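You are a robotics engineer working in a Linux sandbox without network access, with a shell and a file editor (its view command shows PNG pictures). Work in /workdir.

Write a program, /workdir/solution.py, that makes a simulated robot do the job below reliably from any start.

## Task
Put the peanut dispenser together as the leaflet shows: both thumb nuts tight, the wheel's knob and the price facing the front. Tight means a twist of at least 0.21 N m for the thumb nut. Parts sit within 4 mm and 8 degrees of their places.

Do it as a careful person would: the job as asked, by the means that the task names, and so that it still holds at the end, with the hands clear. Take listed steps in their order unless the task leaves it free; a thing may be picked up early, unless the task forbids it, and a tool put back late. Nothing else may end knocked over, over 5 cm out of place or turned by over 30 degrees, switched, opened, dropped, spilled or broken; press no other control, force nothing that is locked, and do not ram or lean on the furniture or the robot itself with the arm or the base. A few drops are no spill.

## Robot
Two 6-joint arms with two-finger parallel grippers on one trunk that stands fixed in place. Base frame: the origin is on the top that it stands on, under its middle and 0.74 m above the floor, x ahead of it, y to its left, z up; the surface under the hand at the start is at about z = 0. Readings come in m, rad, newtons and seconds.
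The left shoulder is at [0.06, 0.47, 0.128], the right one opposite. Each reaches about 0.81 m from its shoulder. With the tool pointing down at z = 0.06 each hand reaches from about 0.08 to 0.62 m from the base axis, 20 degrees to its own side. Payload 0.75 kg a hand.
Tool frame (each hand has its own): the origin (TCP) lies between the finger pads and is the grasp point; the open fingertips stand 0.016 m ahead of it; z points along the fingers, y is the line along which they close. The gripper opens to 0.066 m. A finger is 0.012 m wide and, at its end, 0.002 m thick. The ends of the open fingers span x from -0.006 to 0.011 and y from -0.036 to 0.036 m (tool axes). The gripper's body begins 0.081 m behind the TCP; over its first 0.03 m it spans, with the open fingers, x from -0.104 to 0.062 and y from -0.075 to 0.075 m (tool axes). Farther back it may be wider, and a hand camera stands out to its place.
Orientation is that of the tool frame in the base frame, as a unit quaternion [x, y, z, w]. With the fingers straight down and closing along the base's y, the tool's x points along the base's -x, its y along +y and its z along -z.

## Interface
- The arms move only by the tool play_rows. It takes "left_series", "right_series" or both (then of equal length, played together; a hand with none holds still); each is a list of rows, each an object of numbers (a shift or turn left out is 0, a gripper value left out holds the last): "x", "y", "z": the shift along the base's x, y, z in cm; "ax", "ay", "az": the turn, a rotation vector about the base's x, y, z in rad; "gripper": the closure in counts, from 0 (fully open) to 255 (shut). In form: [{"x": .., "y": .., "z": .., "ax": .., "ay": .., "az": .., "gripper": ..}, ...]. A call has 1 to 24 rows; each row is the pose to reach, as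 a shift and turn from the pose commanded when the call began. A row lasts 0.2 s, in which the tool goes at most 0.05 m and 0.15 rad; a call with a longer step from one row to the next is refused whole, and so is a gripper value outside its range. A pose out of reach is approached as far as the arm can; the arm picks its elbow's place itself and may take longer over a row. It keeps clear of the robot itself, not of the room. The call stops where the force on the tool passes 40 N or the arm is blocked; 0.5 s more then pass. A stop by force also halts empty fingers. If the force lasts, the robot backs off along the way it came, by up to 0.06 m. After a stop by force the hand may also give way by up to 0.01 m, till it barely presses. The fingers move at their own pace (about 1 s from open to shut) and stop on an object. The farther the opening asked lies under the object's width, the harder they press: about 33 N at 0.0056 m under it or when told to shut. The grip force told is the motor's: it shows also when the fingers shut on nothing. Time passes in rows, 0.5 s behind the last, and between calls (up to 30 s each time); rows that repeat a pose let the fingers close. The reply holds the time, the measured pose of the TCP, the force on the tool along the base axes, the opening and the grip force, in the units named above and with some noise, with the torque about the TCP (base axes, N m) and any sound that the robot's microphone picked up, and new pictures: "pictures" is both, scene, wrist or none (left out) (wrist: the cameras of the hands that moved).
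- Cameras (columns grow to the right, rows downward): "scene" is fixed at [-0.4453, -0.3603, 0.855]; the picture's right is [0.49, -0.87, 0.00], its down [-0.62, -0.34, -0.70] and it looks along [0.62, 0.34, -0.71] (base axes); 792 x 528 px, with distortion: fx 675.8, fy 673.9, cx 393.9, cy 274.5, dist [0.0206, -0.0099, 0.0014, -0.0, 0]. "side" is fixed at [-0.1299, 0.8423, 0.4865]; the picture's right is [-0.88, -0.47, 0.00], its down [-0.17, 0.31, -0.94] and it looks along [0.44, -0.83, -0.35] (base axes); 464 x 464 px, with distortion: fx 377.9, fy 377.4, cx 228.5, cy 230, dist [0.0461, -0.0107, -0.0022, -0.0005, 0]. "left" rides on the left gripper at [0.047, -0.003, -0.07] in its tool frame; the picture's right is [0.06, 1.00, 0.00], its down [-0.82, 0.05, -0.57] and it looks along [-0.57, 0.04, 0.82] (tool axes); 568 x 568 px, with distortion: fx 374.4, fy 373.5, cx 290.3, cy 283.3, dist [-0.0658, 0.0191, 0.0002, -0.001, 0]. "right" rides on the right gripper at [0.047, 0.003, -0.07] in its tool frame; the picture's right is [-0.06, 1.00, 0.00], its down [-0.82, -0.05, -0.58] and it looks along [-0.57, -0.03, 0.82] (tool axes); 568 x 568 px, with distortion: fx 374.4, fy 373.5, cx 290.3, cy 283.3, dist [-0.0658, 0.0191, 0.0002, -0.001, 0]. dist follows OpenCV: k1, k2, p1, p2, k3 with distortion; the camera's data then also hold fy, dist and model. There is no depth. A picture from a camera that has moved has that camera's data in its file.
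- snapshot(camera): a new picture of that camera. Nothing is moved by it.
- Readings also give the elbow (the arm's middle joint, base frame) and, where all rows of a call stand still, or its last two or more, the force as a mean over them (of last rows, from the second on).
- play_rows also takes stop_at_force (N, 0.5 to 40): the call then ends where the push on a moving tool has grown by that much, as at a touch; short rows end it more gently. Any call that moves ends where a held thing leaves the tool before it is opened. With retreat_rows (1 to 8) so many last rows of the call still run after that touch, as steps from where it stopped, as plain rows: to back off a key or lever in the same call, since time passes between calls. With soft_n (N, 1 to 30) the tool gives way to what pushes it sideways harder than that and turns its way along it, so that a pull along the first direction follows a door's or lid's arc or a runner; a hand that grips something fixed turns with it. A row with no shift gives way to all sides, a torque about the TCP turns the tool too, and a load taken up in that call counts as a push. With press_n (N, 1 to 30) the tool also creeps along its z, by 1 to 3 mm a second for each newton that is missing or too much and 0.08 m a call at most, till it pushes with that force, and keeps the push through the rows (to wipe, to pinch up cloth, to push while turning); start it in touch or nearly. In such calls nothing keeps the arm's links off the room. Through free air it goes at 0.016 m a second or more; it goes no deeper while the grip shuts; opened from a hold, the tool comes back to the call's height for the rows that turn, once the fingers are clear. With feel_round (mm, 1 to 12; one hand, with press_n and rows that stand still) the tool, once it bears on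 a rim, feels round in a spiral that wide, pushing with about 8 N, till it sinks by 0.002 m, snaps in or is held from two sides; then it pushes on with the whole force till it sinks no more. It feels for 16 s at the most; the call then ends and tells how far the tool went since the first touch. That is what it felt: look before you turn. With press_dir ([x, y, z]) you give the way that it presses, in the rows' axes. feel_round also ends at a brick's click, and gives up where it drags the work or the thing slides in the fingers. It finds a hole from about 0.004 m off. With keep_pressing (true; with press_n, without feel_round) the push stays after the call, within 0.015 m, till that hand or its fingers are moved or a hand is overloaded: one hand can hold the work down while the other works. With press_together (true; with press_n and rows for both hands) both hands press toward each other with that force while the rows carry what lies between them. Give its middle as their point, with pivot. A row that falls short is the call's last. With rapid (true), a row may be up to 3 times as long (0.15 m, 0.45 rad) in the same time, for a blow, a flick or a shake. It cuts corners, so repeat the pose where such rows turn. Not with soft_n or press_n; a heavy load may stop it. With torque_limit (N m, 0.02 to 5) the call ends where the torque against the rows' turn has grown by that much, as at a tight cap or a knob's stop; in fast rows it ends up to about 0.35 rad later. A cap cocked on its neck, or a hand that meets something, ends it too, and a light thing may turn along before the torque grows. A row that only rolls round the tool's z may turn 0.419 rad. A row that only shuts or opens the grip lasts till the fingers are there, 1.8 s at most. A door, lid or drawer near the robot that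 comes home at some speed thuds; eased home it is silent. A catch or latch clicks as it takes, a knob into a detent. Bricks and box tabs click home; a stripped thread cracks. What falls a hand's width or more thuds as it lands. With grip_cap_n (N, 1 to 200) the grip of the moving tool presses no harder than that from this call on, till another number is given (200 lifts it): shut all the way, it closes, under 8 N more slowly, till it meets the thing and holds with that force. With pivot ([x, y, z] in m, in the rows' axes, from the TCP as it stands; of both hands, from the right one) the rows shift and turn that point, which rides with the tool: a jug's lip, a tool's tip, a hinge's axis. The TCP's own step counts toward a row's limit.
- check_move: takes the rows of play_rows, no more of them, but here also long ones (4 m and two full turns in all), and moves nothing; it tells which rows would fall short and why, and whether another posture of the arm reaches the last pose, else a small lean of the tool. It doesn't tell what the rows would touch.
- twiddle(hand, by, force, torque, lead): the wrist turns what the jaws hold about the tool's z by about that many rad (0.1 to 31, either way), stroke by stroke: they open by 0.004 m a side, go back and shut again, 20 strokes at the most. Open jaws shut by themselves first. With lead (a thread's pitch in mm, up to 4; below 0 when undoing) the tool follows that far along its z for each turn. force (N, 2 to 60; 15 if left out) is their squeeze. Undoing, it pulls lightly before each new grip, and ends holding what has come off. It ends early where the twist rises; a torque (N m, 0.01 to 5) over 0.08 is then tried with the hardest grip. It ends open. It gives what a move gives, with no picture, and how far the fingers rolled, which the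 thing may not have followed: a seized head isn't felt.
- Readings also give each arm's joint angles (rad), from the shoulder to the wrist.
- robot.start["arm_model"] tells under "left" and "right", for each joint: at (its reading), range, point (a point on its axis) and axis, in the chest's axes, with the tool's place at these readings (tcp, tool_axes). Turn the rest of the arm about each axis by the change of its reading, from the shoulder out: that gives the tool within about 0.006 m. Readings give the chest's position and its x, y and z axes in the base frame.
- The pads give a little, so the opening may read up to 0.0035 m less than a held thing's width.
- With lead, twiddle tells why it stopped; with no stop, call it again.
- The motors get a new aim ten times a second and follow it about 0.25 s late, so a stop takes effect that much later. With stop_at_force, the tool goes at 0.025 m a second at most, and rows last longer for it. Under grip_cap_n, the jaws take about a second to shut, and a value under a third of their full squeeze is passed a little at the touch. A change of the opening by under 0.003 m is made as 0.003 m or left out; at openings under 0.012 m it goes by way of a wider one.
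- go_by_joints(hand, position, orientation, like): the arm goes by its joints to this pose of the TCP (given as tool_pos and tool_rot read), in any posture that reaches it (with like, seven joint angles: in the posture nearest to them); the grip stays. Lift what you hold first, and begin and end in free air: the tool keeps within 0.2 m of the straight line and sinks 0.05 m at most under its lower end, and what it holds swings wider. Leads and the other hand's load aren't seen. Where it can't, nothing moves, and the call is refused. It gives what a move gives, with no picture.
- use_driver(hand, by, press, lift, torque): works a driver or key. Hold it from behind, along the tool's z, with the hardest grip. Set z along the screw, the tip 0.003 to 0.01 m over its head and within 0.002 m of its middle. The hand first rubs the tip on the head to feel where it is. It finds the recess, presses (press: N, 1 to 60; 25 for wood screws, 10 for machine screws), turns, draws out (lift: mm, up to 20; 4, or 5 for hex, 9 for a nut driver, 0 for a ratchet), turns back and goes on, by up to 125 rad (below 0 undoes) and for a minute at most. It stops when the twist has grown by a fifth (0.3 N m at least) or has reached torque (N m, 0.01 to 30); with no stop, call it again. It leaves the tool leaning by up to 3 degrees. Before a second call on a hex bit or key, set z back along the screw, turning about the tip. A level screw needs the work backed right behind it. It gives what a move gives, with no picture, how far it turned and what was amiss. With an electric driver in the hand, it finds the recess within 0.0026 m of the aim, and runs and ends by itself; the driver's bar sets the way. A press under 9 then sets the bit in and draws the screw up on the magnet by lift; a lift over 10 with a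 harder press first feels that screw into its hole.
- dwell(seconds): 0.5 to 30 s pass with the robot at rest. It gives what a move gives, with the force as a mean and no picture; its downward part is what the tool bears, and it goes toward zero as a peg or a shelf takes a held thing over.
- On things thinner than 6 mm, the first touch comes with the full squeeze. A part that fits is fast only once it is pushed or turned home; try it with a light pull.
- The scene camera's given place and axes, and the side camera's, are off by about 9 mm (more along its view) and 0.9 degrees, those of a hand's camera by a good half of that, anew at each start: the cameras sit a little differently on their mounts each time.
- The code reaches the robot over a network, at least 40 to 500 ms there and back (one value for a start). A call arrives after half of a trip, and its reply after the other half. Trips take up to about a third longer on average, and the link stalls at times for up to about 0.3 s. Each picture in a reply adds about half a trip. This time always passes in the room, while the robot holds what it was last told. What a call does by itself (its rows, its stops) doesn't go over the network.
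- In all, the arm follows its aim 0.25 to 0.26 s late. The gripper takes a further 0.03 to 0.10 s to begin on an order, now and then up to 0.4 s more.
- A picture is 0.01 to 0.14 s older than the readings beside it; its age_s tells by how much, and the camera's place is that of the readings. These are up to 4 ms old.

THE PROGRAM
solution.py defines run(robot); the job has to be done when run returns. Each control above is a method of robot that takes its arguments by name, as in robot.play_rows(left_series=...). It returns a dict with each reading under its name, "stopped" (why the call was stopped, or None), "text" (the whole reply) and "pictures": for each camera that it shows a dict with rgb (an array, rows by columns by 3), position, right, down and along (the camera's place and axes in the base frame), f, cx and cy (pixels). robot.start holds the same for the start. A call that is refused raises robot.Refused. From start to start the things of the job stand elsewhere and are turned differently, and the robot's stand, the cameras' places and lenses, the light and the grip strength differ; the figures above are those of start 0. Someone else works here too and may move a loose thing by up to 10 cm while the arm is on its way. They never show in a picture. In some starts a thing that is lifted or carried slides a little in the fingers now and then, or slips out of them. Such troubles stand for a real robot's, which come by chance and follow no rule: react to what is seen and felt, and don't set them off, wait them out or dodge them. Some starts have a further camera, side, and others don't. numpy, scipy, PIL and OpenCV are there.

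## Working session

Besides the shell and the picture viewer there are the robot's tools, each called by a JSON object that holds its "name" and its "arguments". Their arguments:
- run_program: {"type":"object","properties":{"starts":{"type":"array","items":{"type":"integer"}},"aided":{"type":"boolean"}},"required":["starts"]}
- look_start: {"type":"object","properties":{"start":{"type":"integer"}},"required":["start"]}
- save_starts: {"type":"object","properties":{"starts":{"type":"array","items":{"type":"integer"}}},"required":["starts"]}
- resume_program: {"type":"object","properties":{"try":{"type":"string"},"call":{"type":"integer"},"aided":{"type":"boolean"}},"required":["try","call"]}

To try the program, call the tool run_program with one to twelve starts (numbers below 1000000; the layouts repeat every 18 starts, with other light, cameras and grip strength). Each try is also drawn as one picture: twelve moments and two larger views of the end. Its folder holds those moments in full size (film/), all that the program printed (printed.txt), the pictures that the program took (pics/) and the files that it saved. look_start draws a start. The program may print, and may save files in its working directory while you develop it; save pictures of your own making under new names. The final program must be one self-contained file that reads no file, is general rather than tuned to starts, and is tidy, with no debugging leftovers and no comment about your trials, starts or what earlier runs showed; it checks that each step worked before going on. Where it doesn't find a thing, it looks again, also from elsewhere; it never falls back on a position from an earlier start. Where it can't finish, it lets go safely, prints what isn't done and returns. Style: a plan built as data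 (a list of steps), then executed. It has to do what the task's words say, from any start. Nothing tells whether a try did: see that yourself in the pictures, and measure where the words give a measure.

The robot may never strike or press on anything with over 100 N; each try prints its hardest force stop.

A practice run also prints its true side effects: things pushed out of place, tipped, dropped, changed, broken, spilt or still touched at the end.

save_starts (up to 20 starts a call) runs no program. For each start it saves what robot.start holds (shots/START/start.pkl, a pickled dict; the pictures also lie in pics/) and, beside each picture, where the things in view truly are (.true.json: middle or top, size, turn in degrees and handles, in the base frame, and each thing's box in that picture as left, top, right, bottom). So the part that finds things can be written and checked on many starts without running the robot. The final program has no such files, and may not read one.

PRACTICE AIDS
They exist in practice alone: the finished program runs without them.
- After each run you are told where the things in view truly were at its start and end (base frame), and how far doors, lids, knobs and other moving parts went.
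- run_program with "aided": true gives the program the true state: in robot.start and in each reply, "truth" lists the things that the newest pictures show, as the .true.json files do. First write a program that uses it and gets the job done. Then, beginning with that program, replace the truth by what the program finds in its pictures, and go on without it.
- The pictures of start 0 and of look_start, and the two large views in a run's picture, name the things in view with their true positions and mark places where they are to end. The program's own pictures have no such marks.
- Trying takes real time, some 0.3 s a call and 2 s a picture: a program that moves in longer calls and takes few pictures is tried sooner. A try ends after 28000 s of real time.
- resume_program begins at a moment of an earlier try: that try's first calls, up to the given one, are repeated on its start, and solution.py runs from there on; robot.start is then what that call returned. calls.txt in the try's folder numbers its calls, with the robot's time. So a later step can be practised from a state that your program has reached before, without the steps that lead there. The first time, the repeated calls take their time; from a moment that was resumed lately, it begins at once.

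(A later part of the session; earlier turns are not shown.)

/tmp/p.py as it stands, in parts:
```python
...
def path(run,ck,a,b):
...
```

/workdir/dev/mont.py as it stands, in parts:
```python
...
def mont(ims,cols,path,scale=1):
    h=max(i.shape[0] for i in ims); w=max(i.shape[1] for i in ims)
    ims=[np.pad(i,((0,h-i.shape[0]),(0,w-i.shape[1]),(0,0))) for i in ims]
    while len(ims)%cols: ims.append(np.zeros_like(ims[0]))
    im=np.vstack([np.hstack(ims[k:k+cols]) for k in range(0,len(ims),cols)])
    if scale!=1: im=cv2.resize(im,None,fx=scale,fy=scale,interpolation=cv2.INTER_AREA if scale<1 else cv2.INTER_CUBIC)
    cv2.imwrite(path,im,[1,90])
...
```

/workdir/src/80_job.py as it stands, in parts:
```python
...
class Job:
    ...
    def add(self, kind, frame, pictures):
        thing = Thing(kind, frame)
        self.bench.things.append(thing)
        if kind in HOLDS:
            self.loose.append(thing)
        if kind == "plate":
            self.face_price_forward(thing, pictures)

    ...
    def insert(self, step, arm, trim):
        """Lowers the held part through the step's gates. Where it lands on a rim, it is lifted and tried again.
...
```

{"name": "run_program", "arguments": {"starts": [109,110,111,112,113,114,115,116,117,118,119,120]}}

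```text
start 109: the program ran to its end; ended at 2028 s after 1240 calls; force stops 0; side effects: none; picture: runs/033_start109/film.png
truly, at the start (base frame, m): catch dish middle [0.179, 0.127, 0.009], turned -137.0 degrees; measuring cup middle [0.219, -0.208, 0.02], turned 114.0 degrees; dispenser bridge middle [0.379, 0.223, 0.022], turned -112.0 degrees; price plate middle [0.443, 0.196, 0.03], turned -112.0 degrees; dispenser spout middle [0.141, -0.214, 0.021], turned -86.0 degrees; wheel housing middle [0.269, -0.385, 0.025], turned 130.0 degrees; paddle wheel middle [0.312, -0.212, 0.017], turned 157.0 degrees; clear hopper middle [0.468, -0.127, 0.054], turned 90.0 degrees; hopper lid middle [0.42, -0.344, 0.017], turned -142.0 degrees; thumb nut middle [0.184, 0.022, 0.008], turned -22.0 degrees; thumb nut middle [0.2, -0.074, 0.008], turned 35.0 degrees; dispenser foot middle [0.33, -0.03, 0.054], turned -90.0 degrees; drying board middle [0.4, 0.214, 0.009], turned -112.0 degrees; peanut case middle [0.605, -0.36, 0.065], turned -95.0 degrees
truly, at the end (base frame, m): catch dish middle [0.334, -0.031, 0.023], turned 90.0 degrees; measuring cup middle [0.335, -0.03, 0.038], turned -1.0 degrees; dispenser bridge middle [0.334, -0.03, 0.092], turned 89.0 degrees; price plate middle [0.271, 0.032, 0.038], turned -91.0 degrees; dispenser spout middle [0.335, -0.03, 0.091], turned 179.0 degrees; wheel housing middle [0.334, -0.03, 0.129], turned -91.0 degrees; paddle wheel middle [0.326, -0.029, 0.138], turned -91.0 degrees; clear hopper middle [0.335, -0.029, 0.2], turned 89.0 degrees; hopper lid middle [0.335, -0.029, 0.263], turned -91.0 degrees; thumb nut middle [0.335, 0.04, 0.103], turned -22.0 degrees; thumb nut middle [0.333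, -0.1, 0.103], turned -123.0 degrees; drying board middle [0.399, 0.215, 0.009], turned -112.0 degrees; peanut case middle [0.605, -0.36, 0.065], turned -95.0 degrees
While trying to lay the bridge on the posts: the left arm stopped: stopped in row 8 (left hand): the held thing left the tool; the commanded pose is now the measured one.
While trying to tighten the left thumb nut: the left arm stopped: stopped in row 3 (left hand): the held thing left the tool; the commanded pose is now the measured one.
The left nut has taken a twist of 0.40 N m.
While trying to tighten the right thumb nut: the right arm stopped: stopped in row 3 (right hand): the held thing left the tool; the commanded pose is now the measured one.
The right nut has taken a twist of 0.47 N m.
The dispenser is put together.

start 110: the program ran to its end; ended at 1638 s after 901 calls; force stops 0; side effects: none; picture: runs/033_start110/film.png
truly, at the start (base frame, m): catch dish middle [0.373, 0.137, 0.009], turned 62.0 degrees; measuring cup middle [0.176, -0.228, 0.02], turned -8.0 degrees; dispenser bridge middle [0.207, 0.197, 0.022], turned -86.0 degrees; price plate middle [0.277, 0.202, 0.03], turned -86.0 degrees; dispenser spout middle [0.495, -0.169, 0.021], turned -108.0 degrees; wheel housing middle [0.159, -0.349, 0.025], turned -160.0 degrees; paddle wheel middle [0.267, -0.267, 0.017], turned -104.0 degrees; clear hopper middle [0.34, -0.401, 0.054], turned 112.0 degrees; hopper lid middle [0.213, -0.526, 0.017], turned -106.0 degrees; thumb nut middle [0.098, -0.009, 0.008], turned -58.0 degrees; thumb nut middle [0.178, -0.093, 0.008], turned 2.0 degrees; dispenser foot middle [0.28, -0.08, 0.054], turned -90.0 degrees; peanut case middle [0.555, -0.41,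 0.065], turned -95.0 degrees; drying board middle [0.229, 0.198, 0.009], turned -86.0 degrees; dispenser leaflet middle [0.595, 0.152, 0.133], turned -87.0 degrees
truly, at the end (base frame, m): catch dish middle [0.291, -0.079, 0.023], turned 90.0 degrees; measuring cup middle [0.29, -0.079, 0.038], turned -62.0 degrees; dispenser bridge middle [0.29, -0.08, 0.092], turned 91.0 degrees; price plate middle [0.226, -0.019, 0.038], turned -90.0 degrees; dispenser spout middle [0.29, -0.079, 0.091], turned -89.0 degrees; wheel housing middle [0.291, -0.079, 0.129], turned 91.0 degrees; paddle wheel middle [0.283, -0.079, 0.138], turned -89.0 degrees; clear hopper middle [0.291, -0.079, 0.2], turned -90.0 degrees; hopper lid middle [0.292, -0.078, 0.263], turned 90.0 degrees; thumb nut middle [0.29, -0.15, 0.103], turned 174.0 degrees; thumb nut middle [0.29, -0.01, 0.103], turned 82.0 degrees; peanut case middle [0.555, -0.41, 0.065], turned -95.0 degrees; drying board middle [0.228, 0.198, 0.009], turned -86.0 degrees
While trying to stand the cup in the dish: the cup is not where it was.
The left nut has taken a twist of 0.35 N m.
The right nut has taken a twist of 0.36 N m.
The dispenser is put together.

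start 111: the program ran to its end; ended at 1664 s after 809 calls; force stops 0; side effects: none; picture: runs/033_start111/film.png
truly, at the start (base frame, m): catch dish middle [0.088, 0.106, 0.009], turned -54.0 degrees; measuring cup middle [0.021, -0.231, 0.02], turned -41.0 degrees; dispenser bridge middle [0.27, 0.176, 0.022], turned -83.0 degrees; price plate middle [0.339, 0.185, 0.03], turned -83.0 degrees; dispenser spout middle [0.368, -0.265, 0.021], turned -107.0 degrees; wheel housing middle [0.48, -0.188, 0.025], turned -117.0 degrees; paddle wheel middle [0.266, -0.253, 0.017], turned 43.0 degrees; clear hopper middle [0.393, -0.417, 0.054], turned -89.0 degrees; hopper lid middle [0.228, -0.388, 0.017], turned -59.0 degrees; thumb nut middle [0.111, -0.007, 0.008], turned -45.0 degrees; thumb nut middle [0.113, -0.144, 0.008], turned 13.0 degrees; peanut case middle [0.555, -0.41, 0.065], turned -95.0 degrees; dispenser leaflet middle [0.528, 0.246, 0.133], turned -77.0 degrees; drying board middle [0.292, 0.179, 0.009], turned -83.0 degrees; dispenser foot middle [0.28, -0.08, 0.054], turned -90.0 degrees
truly, at the end (base frame, m): catch dish middle [0.289, -0.08, 0.023], turned -90.0 degrees; measuring cup middle [0.29, -0.08, 0.038], turned -104.0 degrees; dispenser bridge middle [0.29, -0.081, 0.092], turned -90.0 degrees; price plate middle [0.226, -0.018, 0.038], turned -90.0 degrees; dispenser spout middle [0.29, -0.08, 0.091], turned 90.0 degrees; wheel housing middle [0.291, -0.08, 0.129], turned -90.0 degrees; paddle wheel middle [0.283, -0.08, 0.138], turned -90.0 degrees; clear hopper middle [0.291, -0.08, 0.2], turned 90.0 degrees; hopper lid middle [0.291, -0.08, 0.263], turned 90.0 degrees; thumb nut middle [0.29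, -0.15, 0.103], turned -179.0 degrees; thumb nut middle [0.29, -0.01, 0.103], turned -159.0 degrees; peanut case middle [0.555, -0.41, 0.065], turned -95.0 degrees; dispenser leaflet middle [0.528, 0.246, 0.133], turned -77.0 degrees; drying board middle [0.292, 0.179, 0.009], turned -83.0 degrees
The left nut has taken a twist of 0.35 N m.
The right nut has taken a twist of 0.34 N m.
The dispenser is put together.

start 112: the program ran to its end; ended at 1901 s after 909 calls; force stops 0; side effects: none; picture: runs/033_start112/film.png
truly, at the start (base frame, m): catch dish middle [0.117, 0.173, 0.009], turned -37.0 degrees; measuring cup middle [0.157, 0.001, 0.02], turned -110.0 degrees; dispenser bridge middle [0.294, 0.191, 0.022], turned -75.0 degrees; price plate middle [0.362, 0.209, 0.03], turned -75.0 degrees; dispenser spout middle [0.172, -0.245, 0.021], turned 111.0 degrees; wheel housing middle [-0.009, -0.332, 0.025], turned 3.0 degrees; paddle wheel middle [0.314, -0.23, 0.017], turned -75.0 degrees; clear hopper middle [0.361, -0.405, 0.054], turned 71.0 degrees; hopper lid middle [0.224, -0.48, 0.017], turned -84.0 degrees; thumb nut middle [0.147, -0.083, 0.008], turned 9.0 degrees; thumb nut middle [0.142, -0.161, 0.008], turned -4.0 degrees; dispenser foot middle [0.28, -0.08, 0.054], turned -90.0 degrees; peanut case middle [0.555, -0.41, 0.065], turned -95.0 degrees; drying board middle [0.316, 0.197, 0.009], turned -75.0 degrees; dispenser leaflet middle [0.557, 0.131, 0.133], turned -96.0 degrees
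truly, at the end (base frame, m): catch dish middle [0.29, -0.08, 0.023], turned -90.0 degrees; measuring cup middle [0.291, -0.079, 0.038], turned -14.0 degrees; dispenser bridge middle [0.289, -0.081, 0.092], turned 90.0 degrees; price plate middle [0.226, -0.018, 0.038], turned -90.0 degrees; dispenser spout middle [0.289, -0.08, 0.091], turned 0.0 degrees; wheel housing middle [0.289, -0.08, 0.129], turned 90.0 degrees; paddle wheel middle [0.281, -0.081, 0.138], turned -90.0 degrees; clear hopper middle [0.289, -0.08, 0.2], turned -90.0 degrees; hopper lid middle [0.289, -0.081, 0.263], turned 90.0 degrees; thumb nut middle [0.29, -0.15, 0.103], turned -92.0 degrees; thumb nut middle [0.29, -0.01, 0.103], turned -169.0 degrees; peanut case middle [0.555, -0.41, 0.065], turned -95.0 degrees; drying board middle [0.314, 0.196, 0.009], turned -75.0 degrees
The left nut has taken a twist of 0.35 N m.
The right nut has taken a twist of 0.38 N m.
The dispenser is put together.

start 113: the program ran to its end; ended at 1213 s after 333 calls; force stops 0; side effects: none; picture: runs/033_start113/film.png
truly, at the start (base frame, m): catch dish middle [0.264, 0.258, 0.009], turned 171.0 degrees; measuring cup middle [0.261, 0.13, 0.02], turned 178.0 degrees; dispenser bridge middle [0.385, 0.203, 0.022], turned -84.0 degrees; price plate middle [0.454, 0.211, 0.03], turned -84.0 degrees; dispenser spout middle [0.136, -0.289, 0.021], turned 27.0 degrees; wheel housing middle [0.455, -0.318, 0.025], turned -148.0 degrees; paddle wheel middle [0.265, -0.224, 0.017], turned 51.0 degrees; clear hopper middle [0.345, -0.412, 0.054], turned -94.0 degrees; hopper lid middle [0.495, -0.152, 0.017], turned -45.0 degrees; thumb nut middle [0.213, -0.003, 0.008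], turned -2.0 degrees; thumb nut middle [0.154, -0.093, 0.008], turned 176.0 degrees; dispenser foot middle [0.33, -0.03, 0.054], turned -90.0 degrees; drying board middle [0.407, 0.205, 0.009], turned -84.0 degrees; dispenser leaflet middle [0.605, 0.148, 0.133], turned -91.0 degrees; peanut case middle [0.605, -0.36, 0.065], turned -95.0 degrees
truly, at the end (base frame, m): catch dish middle [0.264, 0.258, 0.009], turned 171.0 degrees; measuring cup middle [0.261, 0.13, 0.02], turned 178.0 degrees; dispenser bridge middle [0.385, 0.203, 0.022], turned -84.0 degrees; price plate middle [0.454, 0.211, 0.03], turned -84.0 degrees; dispenser spout middle [0.136, -0.289, 0.021], turned 27.0 degrees; wheel housing middle [0.455, -0.318, 0.025], turned -148.0 degrees; paddle wheel middle [0.265, -0.224, 0.017], turned 51.0 degrees; clear hopper middle [0.345, -0.412, 0.054], turned -94.0 degrees; hopper lid middle [0.495, -0.152, 0.017], turned -45.0 degrees; thumb nut middle [0.213, -0.003, 0.008], turned -2.0 degrees; thumb nut middle [0.154, -0.093, 0.008], turned 176.0 degrees; peanut case middle [0.605, -0.36, 0.065], turned -95.0 degrees; drying board middle [0.407, 0.205, 0.009], turned -84.0 degrees
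While trying to set the dish between the foot's brackets: the dish is not where it was.
While trying to set the dish between the foot's brackets: the dish is not where it was.
While trying to set the dish between the foot's brackets: the dish is not to be seen.
While trying to set the dish between the foot's brackets: the dish is not where it was.
While trying to set the dish between the foot's brackets: no hand can get at the dish.
While trying to set the dish between the foot's brackets: no hand can get at the dish.
Giving up: no hand can get at the dish.
Not done: set the dish between the foot's brackets.
Not done: stand the cup in the dish.
Not done: lay the bridge on the posts.
Not done: tighten the left thumb nut.
Not done: tighten the right thumb nut.
Not done: hang the spout in the bridge.
Not done: set the housing in the spout.
Not done: lay the wheel in the notches, knob to the front.
Not done: set the hopper in the housing.
Not done: put the lid on the hopper.
Not done: stand the price plate in its slot, price to the front.

start 114: the program ran to its end; ended at 1517 s after 875 calls; force stops 0; side effects: none; picture: runs/033_start114/film.png
truly, at the start (base frame, m): catch dish middle [0.143, 0.197, 0.009], turned 43.0 degrees; measuring cup middle [0.148, 0.033, 0.02], turned 162.0 degrees; dispenser bridge middle [0.306, 0.178, 0.022], turned -87.0 degrees; price plate middle [0.376, 0.181, 0.03], turned -87.0 degrees; dispenser spout middle [0.411, -0.054, 0.021], turned -108.0 degrees; wheel housing middle [0.466, -0.212, 0.025], turned -41.0 degrees; paddle wheel middle [0.216, -0.263, 0.017], turned -177.0 degrees; clear hopper middle [0.369, -0.366, 0.054], turned -93.0 degrees; hopper lid middle [0.233, -0.441, 0.017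], turned 131.0 degrees; thumb nut middle [0.164, -0.074, 0.008], turned 34.0 degrees; thumb nut middle [0.106, -0.09, 0.008], turned -132.0 degrees; dispenser foot middle [0.28, -0.08, 0.054], turned -90.0 degrees; drying board middle [0.328, 0.179, 0.009], turned -87.0 degrees; peanut case middle [0.555, -0.41, 0.065], turned -95.0 degrees; dispenser leaflet middle [0.585, 0.137, 0.133], turned -85.0 degrees
truly, at the end (base frame, m): catch dish middle [0.29, -0.08, 0.023], turned 90.0 degrees; measuring cup middle [0.289, -0.079, 0.038], turned -112.0 degrees; dispenser bridge middle [0.291, -0.08, 0.092], turned -90.0 degrees; price plate middle [0.227, -0.018, 0.038], turned -90.0 degrees; dispenser spout middle [0.291, -0.08, 0.091], turned -90.0 degrees; wheel housing middle [0.29, -0.079, 0.129], turned 91.0 degrees; paddle wheel middle [0.283, -0.079, 0.138], turned -89.0 degrees; clear hopper middle [0.291, -0.079, 0.2], turned 91.0 degrees; hopper lid middle [0.291, -0.078, 0.263], turned -89.0 degrees; thumb nut middle [0.29, -0.15, 0.103], turned -78.0 degrees; thumb nut middle [0.29, -0.01, 0.103], turned 105.0 degrees; peanut case middle [0.555, -0.41, 0.065], turned -95.0 degrees; drying board middle [0.325, 0.179, 0.009], turned -88.0 degrees
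The left nut has taken a twist of 0.33 N m.
The right nut has taken a twist of 0.35 N m.
The dispenser is put together.

start 115: the program ran to its end; ended at 1502 s after 831 calls; force stops 0; side effects: none; picture: runs/033_start115/film.png
truly, at the start (base frame, m): catch dish middle [0.133, 0.092, 0.009], turned -10.0 degrees; measuring cup middle [0.224, -0.201, 0.02], turned -163.0 degrees; dispenser bridge middle [0.33, 0.195, 0.022], turned -93.0 degrees; price plate middle [0.4, 0.192, 0.03], turned -93.0 degrees; dispenser spout middle [0.198, -0.28, 0.021], turned 98.0 degrees; wheel housing middle [0.472, -0.418, 0.025], turned -84.0 degrees; paddle wheel middle [0.382, -0.188, 0.017], turned -75.0 degrees; clear hopper middle [0.491, -0.159, 0.054], turned -106.0 degrees; hopper lid middle [0.37, -0.328, 0.017], turned 70.0 degrees; thumb nut middle [0.18, 0.004, 0.008], turned -20.0 degrees; thumb nut middle [0.201, -0.092, 0.008], turned -107.0 degrees; dispenser foot middle [0.33, -0.03, 0.054], turned -90.0 degrees; drying board middle [0.352, 0.194, 0.009], turned -93.0 degrees; dispenser leaflet middle [0.571, 0.193, 0.133], turned -85.0 degrees; peanut case middle [0.605, -0.36, 0.065], turned -95.0 degrees
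truly, at the end (base frame, m): catch dish middle [0.341, -0.029, 0.023], turned -90.0 degrees; measuring cup middle [0.342, -0.03, 0.038], turned 43.0 degrees; dispenser bridge middle [0.339, -0.03, 0.092], turned -90.0 degrees; price plate middle [0.276, 0.031, 0.038], turned -90.0 degrees; dispenser spout middle [0.34, -0.029, 0.091], turned 0.0 degrees; wheel housing middle [0.34, -0.029, 0.129], turned -90.0 degrees; paddle wheel middle [0.334, -0.028, 0.138], turned -90.0 degrees; clear hopper middle [0.341, -0.028, 0.2], turned -90.0 degrees; hopper lid middle [0.341, -0.028, 0.263], turned -90.0 degrees; thumb nut middle [0.34, 0.04, 0.103], turned -13.0 degrees; thumb nut middle [0.34, -0.1, 0.103], turned 148.0 degrees; drying board middle [0.351, 0.194, 0.009], turned -92.0 degrees; peanut case middle [0.605, -0.36, 0.065], turned -95.0 degrees
The left nut has taken a twist of 0.38 N m.
The right nut has taken a twist of 0.38 N m.
The dispenser is put together.

start 116: the program ran to its end; ended at 1728 s after 918 calls; force stops 0; side effects: none; picture: runs/033_start116/film.png
truly, at the start (base frame, m): catch dish middle [0.117, 0.192, 0.009], turned 79.0 degrees; measuring cup middle [0.358, 0.137, 0.02], turned 169.0 degrees; dispenser bridge middle [0.218, 0.198, 0.022], turned -90.0 degrees; price plate middle [0.288, 0.198, 0.03], turned -90.0 degrees; dispenser spout middle [0.42, -0.029, 0.021], turned 127.0 degrees; wheel housing middle [0.141, -0.224, 0.025], turned 49.0 degrees; paddle wheel middle [0.283, -0.18, 0.017], turned -85.0 degrees; clear hopper middle [0.394, -0.258, 0.054], turned -98.0 degrees; hopper lid middle [0.271, -0.412, 0.017], turned -158.0 degrees; thumb nut middle [0.109, 0.001, 0.008],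 turned -108.0 degrees; thumb nut middle [0.166, -0.122, 0.008], turned -165.0 degrees; dispenser foot middle [0.28, -0.03, 0.054], turned -90.0 degrees; drying board middle [0.241, 0.198, 0.009], turned -90.0 degrees; peanut case middle [0.555, -0.36, 0.065], turned -95.0 degrees; dispenser leaflet middle [0.579, 0.24, 0.133], turned -91.0 degrees
truly, at the end (base frame, m): catch dish middle [0.291, -0.031, 0.023], turned 90.0 degrees; measuring cup middle [0.292, -0.03, 0.038], turned -128.0 degrees; dispenser bridge middle [0.29, -0.03, 0.092], turned -90.0 degrees; price plate middle [0.226, 0.032, 0.038], turned -90.0 degrees; dispenser spout middle [0.29, -0.03, 0.091], turned 180.0 degrees; wheel housing middle [0.29, -0.03, 0.129], turned 90.0 degrees; paddle wheel middle [0.282, -0.03, 0.138], turned -91.0 degrees; clear hopper middle [0.291, -0.029, 0.2], turned -90.0 degrees; hopper lid middle [0.291, -0.029, 0.263], turned 90.0 degrees; thumb nut middle [0.29, 0.04, 0.103], turned -54.0 degrees; thumb nut middle [0.29, -0.1, 0.103], turned 57.0 degrees; peanut case middle [0.555, -0.36, 0.065], turned -95.0 degrees; drying board middle [0.241, 0.198, 0.009], turned -90.0 degrees; dispenser leaflet middle [0.579, 0.24, 0.133], turned -91.0 degrees
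The left nut has taken a twist of 0.35 N m.
The right nut has taken a twist of 0.34 N m.
While trying to set the housing in the spout: the right arm stopped: stopped in row 4 (right hand): the held thing left the tool; the commanded pose is now the measured one.
The dispenser is put together.

start 117: the program ran to its end; ended at 1835 s after 989 calls; force stops 0; side effects: none; picture: runs/033_start117/film.png
truly, at the start (base frame, m): catch dish middle [0.125, 0.131, 0.009], turned 166.0 degrees; measuring cup middle [0.235, 0.13, 0.02], turned 118.0 degrees; dispenser bridge middle [0.411, 0.249, 0.022], turned -88.0 degrees; price plate middle [0.481, 0.251, 0.03], turned -88.0 degrees; dispenser spout middle [0.205, -0.26, 0.021], turned -170.0 degrees; wheel housing middle [0.476, -0.019, 0.025], turned -18.0 degrees; paddle wheel middle [0.334, -0.205, 0.017], turned -100.0 degrees; clear hopper middle [0.457, -0.307, 0.054], turned -110.0 degrees; hopper lid middle [0.21, -0.38, 0.017], turned -152.0 degrees; thumb nut middle [0.318, 0.142, 0.008], turned -159.0 degrees; thumb nut middle [0.19, 0.011, 0.008], turned 17.0 degrees; dispenser foot middle [0.33, -0.03, 0.054], turned -90.0 degrees; drying board middle [0.433, 0.25, 0.009], turned -88.0 degrees; peanut case middle [0.605, -0.36, 0.065], turned -95.0 degrees; dispenser leaflet middle [0.663, 0.257, 0.133], turned -87.0 degrees
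truly, at the end (base frame, m): catch dish middle [0.34, -0.029, 0.023], turned 90.0 degrees; measuring cup middle [0.34, -0.028, 0.038], turned 150.0 degrees; dispenser bridge middle [0.34, -0.029, 0.092], turned -90.0 degrees; price plate middle [0.275, 0.032, 0.038], turned -90.0 degrees; dispenser spout middle [0.34, -0.029, 0.091], turned 90.0 degrees; wheel housing middle [0.34, -0.028, 0.129], turned -90.0 degrees; paddle wheel middle [0.333, -0.028, 0.138], turned -90.0 degrees; clear hopper middle [0.34, -0.028, 0.2], turned -90.0 degrees; hopper lid middle [0.34, -0.028, 0.263], turned 90.0 degrees; thumb nut middle [0.339, 0.041, 0.103], turned -121.0 degrees; thumb nut middle [0.34, -0.099, 0.103], turned 57.0 degrees; drying board middle [0.433, 0.25, 0.009], turned -88.0 degrees; peanut case middle [0.605, -0.36, 0.065], turned -95.0 degrees
The left nut has taken a twist of 0.41 N m.
The right nut has taken a twist of 0.36 N m.
While trying to set the hopper in the housing: the hopper is not where it was.
The dispenser is put together.

start 118: the program ran to its end; ended at 1652 s after 824 calls; force stops 0; side effects: none; picture: runs/033_start118/film.png
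truly, at the start (base frame, m): catch dish middle [0.149, 0.176, 0.009], turned 69.0 degrees; measuring cup middle [0.489, -0.054, 0.02], turned -59.0 degrees; dispenser bridge middle [0.32, 0.195, 0.022], turned -90.0 degrees; price plate middle [0.39, 0.195, 0.03], turned -90.0 degrees; dispenser spout middle [0.488, -0.144, 0.021], turned 135.0 degrees; wheel housing middle [0.193, -0.318, 0.025], turned 135.0 degrees; paddle wheel middle [0.218, -0.187, 0.017], turned -128.0 degrees; clear hopper middle [0.41, -0.33, 0.054], turned 96.0 degrees; hopper lid middle [0.308, -0.348, 0.017], turned -88.0 degrees; thumb nut middle [0.193, -0.008, 0.008], turned 19.0 degrees; thumb nut middle [0.208, -0.083, 0.008], turned 67.0 degrees; dispenser foot middle [0.33, -0.03, 0.054], turned -90.0 degrees; drying board middle [0.343, 0.195, 0.009], turned -90.0 degrees; dispenser leaflet middle [0.539, 0.226, 0.133], turned -93.0 degrees; peanut case middle [0.605, -0.36, 0.065], turned -95.0 degrees
truly, at the end (base frame, m): catch dish middle [0.341, -0.029, 0.023], turned -90.0 degrees; measuring cup middle [0.341, -0.03, 0.038], turned -30.0 degrees; dispenser bridge middle [0.341, -0.031, 0.092], turned -90.0 degrees; price plate middle [0.277, 0.031, 0.038], turned -90.0 degrees; dispenser spout middle [0.341, -0.03, 0.091], turned -180.0 degrees; wheel housing middle [0.342, -0.03, 0.129], turned -90.0 degrees; paddle wheel middle [0.334, -0.029, 0.138], turned -90.0 degrees; clear hopper middle [0.342, -0.029, 0.2], turned -90.0 degrees; hopper lid middle [0.341, -0.029, 0.263], turned 91.0 degrees; thumb nut middle [0.341, 0.04, 0.103], turned 15.0 degrees; thumb nut middle [0.341, -0.1, 0.103], turned -31.0 degrees; drying board middle [0.344, 0.195, 0.009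], turned -90.0 degrees; dispenser leaflet middle [0.539, 0.226, 0.133], turned -93.0 degrees; peanut case middle [0.605, -0.36, 0.065], turned -95.0 degrees
The left nut has taken a twist of 0.34 N m.
The right nut has taken a twist of 0.38 N m.
The dispenser is put together.

start 119: the program ran to its end; ended at 2483 s after 1134 calls; force stops 0; side effects: none; picture: runs/033_start119/film.png
truly, at the start (base frame, m): catch dish middle [0.181, 0.202, 0.009], turned -45.0 degrees; measuring cup middle [0.455, 0.133, 0.02], turned -84.0 degrees; dispenser bridge middle [0.324, 0.168, 0.022], turned -90.0 degrees; price plate middle [0.394, 0.168, 0.03], turned -90.0 degrees; dispenser spout middle [0.544, -0.247, 0.021], turned -95.0 degrees; wheel housing middle [0.202, -0.27, 0.025], turned 159.0 degrees; paddle wheel middle [0.372, -0.234, 0.017], turned -88.0 degrees; clear hopper middle [0.439, -0.489, 0.054], turned -59.0 degrees; hopper lid middle [0.304, -0.447, 0.017], turned -104.0 degrees; thumb nut middle [0.142, -0.063, 0.008], turned 70.0 degrees; thumb nut middle [0.168, -0.115, 0.008], turned -177.0 degrees; dispenser foot middle [0.33, -0.08, 0.054], turned -90.0 degrees; drying board middle [0.347, 0.168, 0.009], turned -90.0 degrees; peanut case middle [0.605, -0.41, 0.065], turned -95.0 degrees; dispenser leaflet middle [0.617, 0.175, 0.133], turned -90.0 degrees
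truly, at the end (base frame, m): catch dish middle [0.34, -0.079, 0.023], turned 90.0 degrees; measuring cup middle [0.341, -0.079, 0.038], turned -79.0 degrees; dispenser bridge middle [0.34, -0.081, 0.092], turned -90.0 degrees; price plate middle [0.276, -0.018, 0.038], turned -90.0 degrees; dispenser spout middle [0.341, -0.08, 0.091], turned 90.0 degrees; wheel housing middle [0.341, -0.08, 0.129], turned -90.0 degrees; paddle wheel middle [0.334, -0.079, 0.138], turned -90.0 degrees; clear hopper middle [0.341, -0.08, 0.2], turned 90.0 degrees; hopper lid middle [0.342, -0.079, 0.263], turned 90.0 degrees; thumb nut middle [0.34, -0.15, 0.103], turned -32.0 degrees; thumb nut middle [0.34, -0.01, 0.103], turned -7.0 degrees; peanut case middle [0.605, -0.41, 0.065], turned -95.0 degrees; drying board middle [0.347, 0.168, 0.009], turned -90.0 degrees
While trying to set the dish between the foot's brackets: the right arm stopped: stopped in row 9 (right hand): the held thing left the tool; the commanded pose is now the measured one.
The left nut has taken a twist of 0.34 N m.
The right nut has taken a twist of 0.34 N m.
The dispenser is put together.

start 120: the program ran to its end; ended at 1817 s after 977 calls; force stops 0; side effects: none; picture: runs/033_start120/film.png
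truly, at the start (base frame, m): catch dish middle [0.119, 0.094, 0.009], turned -100.0 degrees; measuring cup middle [0.195, 0.056, 0.02], turned -2.0 degrees; dispenser bridge middle [0.229, 0.201, 0.022], turned -84.0 degrees; price plate middle [0.298, 0.209, 0.03], turned -84.0 degrees; dispenser spout middle [0.401, -0.156, 0.021], turned -84.0 degrees; wheel housing middle [0.026, -0.294, 0.025], turned -28.0 degrees; paddle wheel middle [0.282, -0.271, 0.017], turned -92.0 degrees; clear hopper middle [0.406, -0.243, 0.054], turned 168.0 degrees; hopper lid middle [0.165, -0.261, 0.017], turned 109.0 degrees; thumb nut middle [0.129, -0.058, 0.008], turned 36.0 degrees; thumb nut middle [0.157, -0.144, 0.008], turned -160.0 degrees; dispenser foot middle [0.28, -0.08, 0.054], turned -90.0 degrees; dispenser leaflet middle [0.551, 0.19, 0.133], turned -76.0 degrees; drying board middle [0.251, 0.204, 0.009], turned -84.0 degrees; peanut case middle [0.555, -0.41, 0.065], turned -95.0 degrees
truly, at the end (base frame, m): catch dish middle [0.29, -0.079, 0.023], turned -90.0 degrees; measuring cup middle [0.291, -0.079, 0.038], turned 61.0 degrees; dispenser bridge middle [0.29, -0.08, 0.092], turned 90.0 degrees; price plate middle [0.226, -0.018, 0.038], turned -90.0 degrees; dispenser spout middle [0.291, -0.08, 0.091], turned 90.0 degrees; wheel housing middle [0.291, -0.079, 0.129], turned 90.0 degrees; paddle wheel middle [0.283, -0.078, 0.138], turned -90.0 degrees; clear hopper middle [0.291, -0.079, 0.2], turned -91.0 degrees; hopper lid middle [0.291, -0.078, 0.263], turned -91.0 degrees; thumb nut middle [0.291, -0.15, 0.103], turned -76.0 degrees; thumb nut middle [0.29, -0.01, 0.103], turned 15.0 degrees; peanut case middle [0.555, -0.41, 0.065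], turned -95.0 degrees; drying board middle [0.25, 0.204, 0.009], turned -83.0 degrees
While trying to stand the cup in the dish: the cup is not where it was.
The left nut has taken a twist of 0.35 N m.
The right nut has taken a twist of 0.33 N m.
The dispenser is put together.
```

```bash
cd /workdir; ls runs/033_start113 runs/033_start113/pics | head -40; ls runs/033_start113/pics | wc -l; grep -c snapshot runs/033_start113/calls.txt; cat dev/common.py
```

```text
runs/033_start113:
calls.txt
film
film.png
pics
printed.txt
solution.py

runs/033_start113/pics:
000_left.json
000_left.png
000_right.json
000_right.png
000_scene.json
000_scene.png
000_side.json
000_side.png
008_left.json
008_left.png
010_left.json
010_left.png
013_left.json
013_left.png
015_left.json
015_left.png
019_right.json
019_right.png
022_right.json
022_right.png
024_right.json
024_right.png
026_right.json
026_right.png
029_right.json
029_right.png
031_right.json
031_right.png
034_right.json
034_right.png
036_right.json
282
137
KIND={'catch dish':'dish','measuring cup':'cup','dispenser bridge':'bridge','price plate':'plate','dispenser spout':'spout','wheel housing':'housing','paddle wheel':'wheel','clear hopper':'hopper','hopper lid':'lid','thumb nut':'nut','peanut case':'case','drying board':'board','dispenser leaflet':'leaflet','dispenser foot':'foot'}
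def truth_frames(truth):
    out={}
    for t in truth:
        k=KIND.get(t['name'])
        if k is None: continue
        c=np.array(t['centre'])*1000; f=flat(c[0],c[1],t['foot_top_z'][0]*1000,t['yaw']*DEG)
        if k=='wheel': f=f@flat(0,8.5,0)
        if k=='nut': k='nut 2' if 'nut 1' in out else 'nut 1'
        out[k]=f
    return out
def draw(picture,items,scale=2,rotate=True,text=None):
    im=cv2.resize(np.ascontiguousarray(picture.rgb[...,::-1]),None,fx=scale,fy=scale,interpolation=cv2.INTER_CUBIC)
    cols=[(0,255,0),(255,0,255),(255,255,0),(0,128,255)]
    for i,it in enumerate(items):
        p,px,n=outline(picture,it[0],it[1],it[2] if len(it)>2 else (),500)
        for u in px: cv2.circle(im,tuple((((u+.5)*scale-.5)*8).round().astype(int).tolist()),5,cols[i%4],-1,cv2.LINE_AA,3)
    if rotate: im=cv2.rotate(im,cv2.ROTATE_180)
    if text: cv2.putText(im,text,(5,22),0,.7,(0,255,255),2)
    return im
def layout(n):
    import json,glob
    th={}
    for f in sorted(glob.glob(f'/workdir/shots/{n%18}/pics/*.true.json')):
        for t in json.load(open(f))['things']: th[(t['name'],tuple(t['centre']))]=t
    return truth_frames(list(th.values()))
def load_run(d):
    """-> log with rgb restored, notes"""
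    import glob,os
    log,notes=pickle.load(open(d+'/log.pkl','rb'))
    files={c:sorted(glob.glob(d+'/pics/*_%s.png'%c),key=lambda f:int(os.path.basename(f).split('_')[0])) for c in('left','right','scene','side')}
    for n,name,kw,rep in log[::-1]:
        for cam,v in rep['pictures'].items():
            if files[cam]: v['rgb']=np.ascontiguousarray(cv2.imread(files[cam].pop())[...,::-1]); v['call']=n
    return log,notes
def replay(d):
    """-> arms, pictures (uncalibrated), truth frames"""
    log,notes=load_run(d)
    class R: pass
    robot=R(); robot.start=log[0][3]; arms=[Arm(robot,s) for s in('left','right')]; pics=[]
    for n,name,kw,rep in log[1:]:
        if name=='snapshot':
            robot.snapshot=lambda camera:rep; a=arms[kw['camera']=='right']; p=a.look()
            if p: pics.append(p)
        elif 'left_width' in rep:
            for a in arms:
                if a.side+'_series' in kw or kw.get('hand')==a.side: a.read(rep)
    n=int(d.rstrip('/').split('start')[-1]); TR=layout(n); TR.setdefault('foot',flat(280,-80,0,-np.pi/2))
    return arms,pics,TR
def picture_data(d,log,n):
    """the picture of call n, read from the run's folder"""
    import glob,os
    cam=next(iter([l for l in log if l[0]==n][0][3]['pictures']))
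    calls=[l[0] for l in log if cam in l[3]['pictures']]
    files=sorted(glob.glob(d+'/pics/*_%s.png'%cam),key=lambda f:int(os.path.basename(f).split('_')[0]))
    v=dict([l for l in log if l[0]==n][0][3]['pictures'][cam]); v['call']=n
    v['rgb']=np.ascontiguousarray(cv2.imread(files[len(files)-len(calls)+calls.index(n)])[...,::-1]); return v
```

View /workdir/runs/033_start113/film.png

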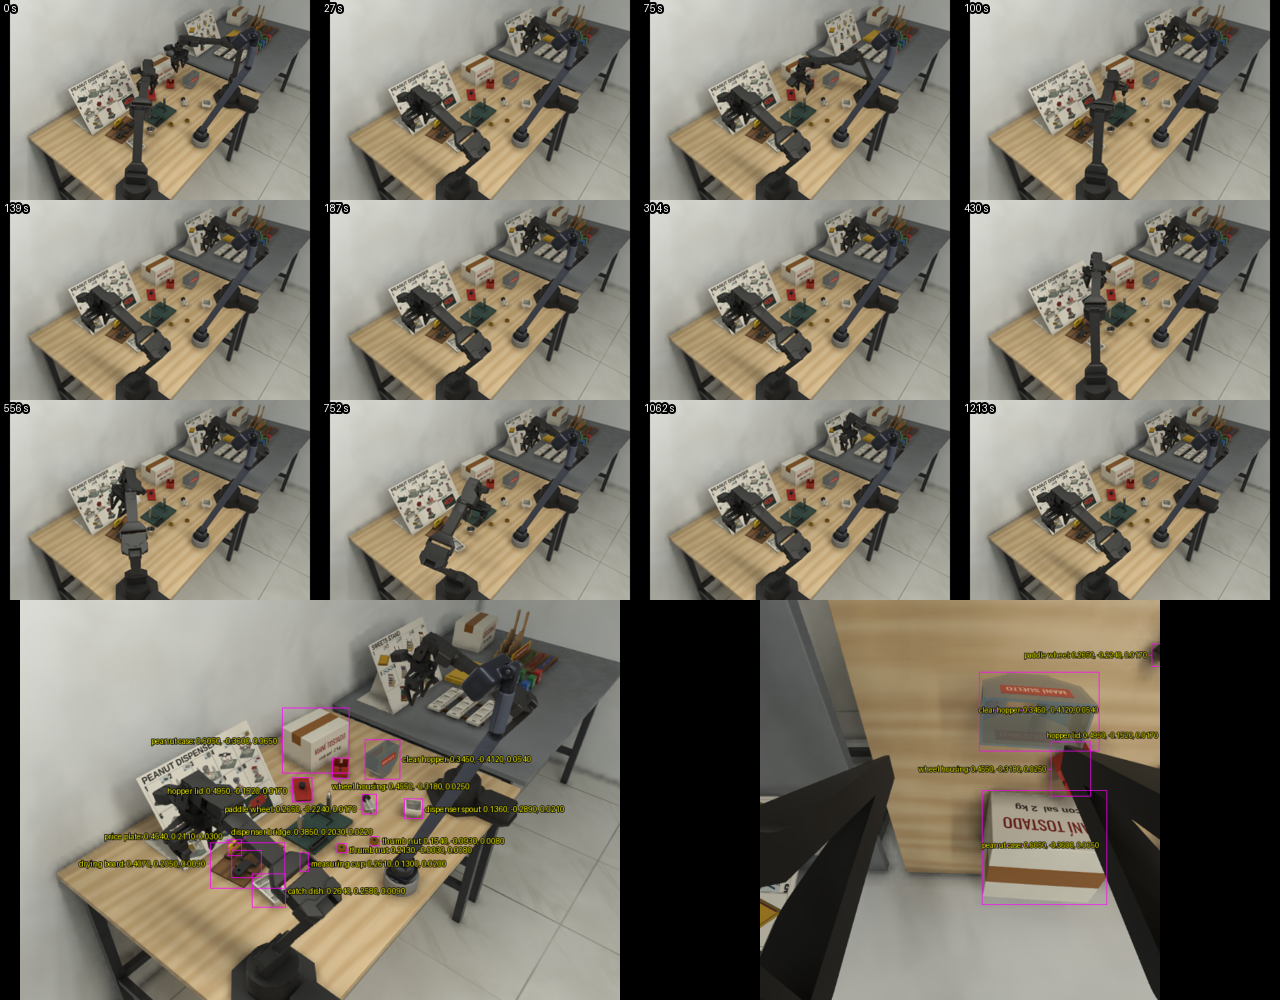

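```bash
cd /workdir && ls runs/033_start113/pics/*.png | xargs -n1 basename | tr '\n' ' ' | cut -c1-900; python - <<'EOF'
import glob,cv2,numpy as np,os,sys
sys.path.insert(0,'dev'); from mont import mont
fs=sorted(glob.glob('runs/033_start113/pics/*.png'),key=lambda f:int(os.path.basename(f).split('_')[0]))[4:]
ims=[]
for f in fs[:4]+fs[19:31]:
    im=cv2.rotate(cv2.imread(f),cv2.ROTATE_180); cv2.putText(im,os.path.basename(f),(5,22),0,.7,(0,255,255),2); ims.append(im)
mont(ims,4,'v/a.jpg',0.75)
EOF
```

```text
000_left.png 000_right.png 000_scene.png 000_side.png 008_left.png 010_left.png 013_left.png 015_left.png 019_right.png 022_right.png 024_right.png 026_right.png 029_right.png 031_right.png 034_right.png 036_right.png 039_right.png 041_right.png 046_right.png 051_left.png 053_left.png 056_left.png 059_left.png 063_left.png 067_left.png 070_left.png 072_left.png 076_right.png 079_right.png 081_right.png 084_right.png 086_right.png 090_right.png 094_left.png 096_left.png 100_left.png 103_left.png 105_left.png 107_left.png 109_left.png 113_right.png 115_right.png 117_right.png 119_right.png 122_right.png 124_right.png 127_right.png 129_right.png 131_right.png 135_left.png 137_left.png 139_left.png 143_right.png 145_right.png 147_right.png 150_right.png 152_right.png 155_right.png 160_left.png 164_left.png 166_left.png 168_left.png 172_left.png 175_left.png 177_left.png 179_left.png 181_left
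```

View /workdir/v/a.jpg

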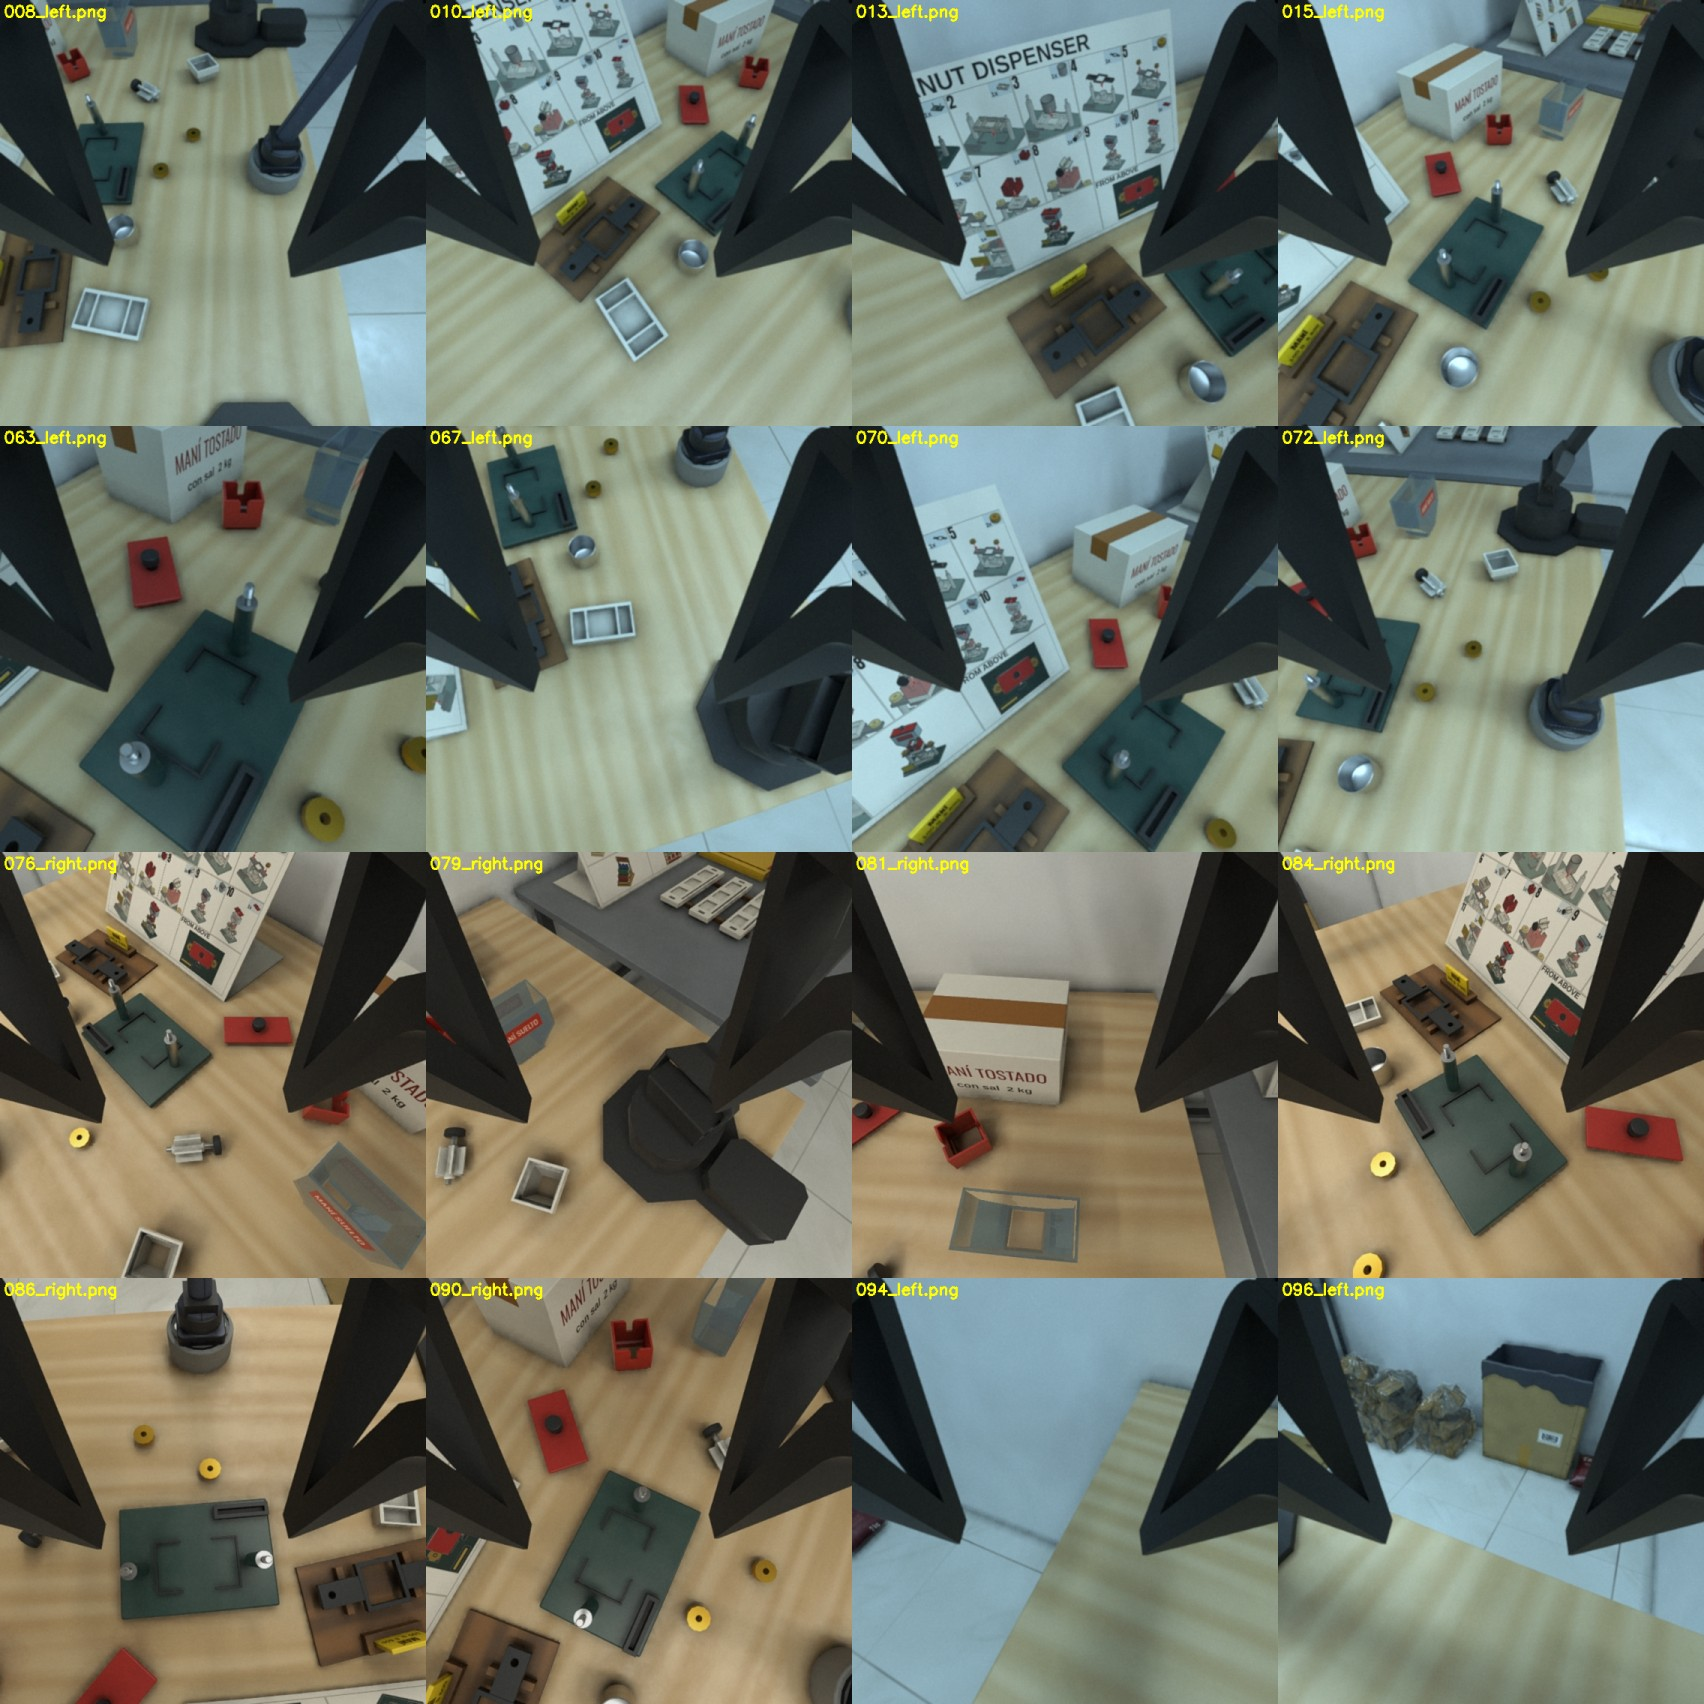

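```bash
cd /workdir && cat > /tmp/c.py <<'EOF'
import glob,cv2,numpy as np,os
np.set_printoptions(precision=2,suppress=True,linewidth=200)
def logs(f):
    im=cv2.imread(f)[...,::-1]; r,g,b=np.log(cv2.GaussianBlur(im,(0,0),1)+np.float32(4)).transpose(2,0,1); return r-g,g,b-g,im
rows=[]; seen=set()
for d in sorted(glob.glob('runs/0[23]*_start*'),reverse=True):
    n=int(d.split('start')[-1])
    if n in seen: continue
    for cam in('left','right'):
        fs=sorted(glob.glob(d+'/pics/*_%s.png'%cam),key=lambda f:int(os.path.basename(f).split('_')[0]))
        if len(fs)<6 or not os.path.exists(d+'/pics/000_scene.png'): continue
        seen.add(n); W=[]
        for f in fs[1:5]:
            r,g,b,im=logs(f); w=r-b
            m=np.zeros(g.shape,bool); m[330:520,5:70]=m[330:520,-70:-5]=True; m&=im.max(2)<75
            bright=g>4.4; top=np.percentile(w[bright],80); wood=bright&(abs(w-top)<0.15)
            W.append((np.median(w[wood]),np.median(w[m]),np.median(r[wood]),np.median(g[wood]),((abs(w-.5)<.27)&(g>4.5)).mean(),wood.mean()))
        W=np.array(W); rows.append((n,cam=='right',*np.median(W,0),np.ptp(W[:,0]),np.ptp(W[:,0]-W[:,1])))
R=np.array(rows); R=R[R[:,2].argsort()]
print('start right wood fingers red light oldshare newshare ptp ptpdiff'); print(R[:10]); print(R[-8:]); print(len(R),'diff',(R[:,2]-R[:,3]).mean(),(R[:,2]-R[:,3]).std(),'wood',R[:,2].mean(),R[:,2].std(),'light',np.percentile(R[:,5],[0,5,50,95,100]))
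EOF
python /tmp/c.py; grep -n "colours(\|yellowness\|\.masks" src/*.py | cut -c1-160
```

```text
start right wood fingers red light oldshare newshare ptp ptpdiff
[[113.     0.     0.08  -0.35  -0.07   5.1    0.     0.43   0.02   0.03]
 [101.     1.     0.19  -0.15   0.04   5.36   0.08   0.4    0.02   0.03]
 [ 37.     0.     0.2   -0.2    0.09   5.21   0.11   0.44   0.03   0.02]
 [101.     0.     0.23  -0.13   0.07   5.27   0.26   0.5    0.02   0.01]
 [ 31.     0.     0.23  -0.16   0.02   5.15   0.25   0.48   0.02   0.02]
 [ 65.     1.     0.24  -0.12   0.08   5.02   0.2    0.39   0.03   0.03]
 [ 82.     1.     0.24  -0.11   0.08   5.2    0.23   0.4    0.03   0.03]
 [118.     1.     0.25  -0.11   0.07   5.14   0.23   0.39   0.03   0.04]
 [120.     1.     0.26  -0.11   0.07   4.97   0.26   0.34   0.02   0.04]
 [ 82.     0.     0.27  -0.08   0.1    5.3    0.37   0.43   0.02   0.02]]
[[ 85.     0.     0.52   0.18   0.18   5.12   0.51   0.48   0.02   0.01]
 [ 92.     0.     0.52   0.17   0.17   4.95   0.45   0.43   0.03   0.02]
 [ 84.     0.     0.52   0.17   0.2    5.02   0.47   0.43   0.03   0.01]
 [ 92.     1.     0.53   0.22   0.19   4.63   0.26   0.3    0.03   0.04]
 [117.     0.     0.53   0.2    0.18   5.07   0.49   0.46   0.03   0.01]
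 [ 56.     0.     0.6    0.26   0.23   4.94   0.57   0.44   0.03   0.01]
 [ 76.     0.     0.61   0.29   0.26   5.06   0.58   0.43   0.03   0.03]
 [108.     0.     0.66   0.38   0.3    5.21   0.64   0.4    0.03   0.03]]
194 diff 0.3390939902399004 0.021786912689307568 wood 0.39780734064652745 0.07405846776320729 light [4.47 4.94 5.08 5.27 5.37]
src/30_vision.py:16:        self.masks = None
src/30_vision.py:24:    def yellowness(self):
src/30_vision.py:67:            strength *= abs(sample(self.yellowness, 3) - sample(self.yellowness, -3))[:, 3:-3]
src/65_finder.py:27:def colours(picture):
src/65_finder.py:54:        picture.masks = picture.masks or colours(picture)
src/65_finder.py:55:        hits = hits + weight * cv2.remap(picture.masks[colour].view(np.uint8), pixels, None, cv2.INTER_NEAREST)
src/80_job.py:86:            for picture in sorted(own, key=lambda p: -(colours(p)["green"] & (p.blocked == 0)).sum()):
```

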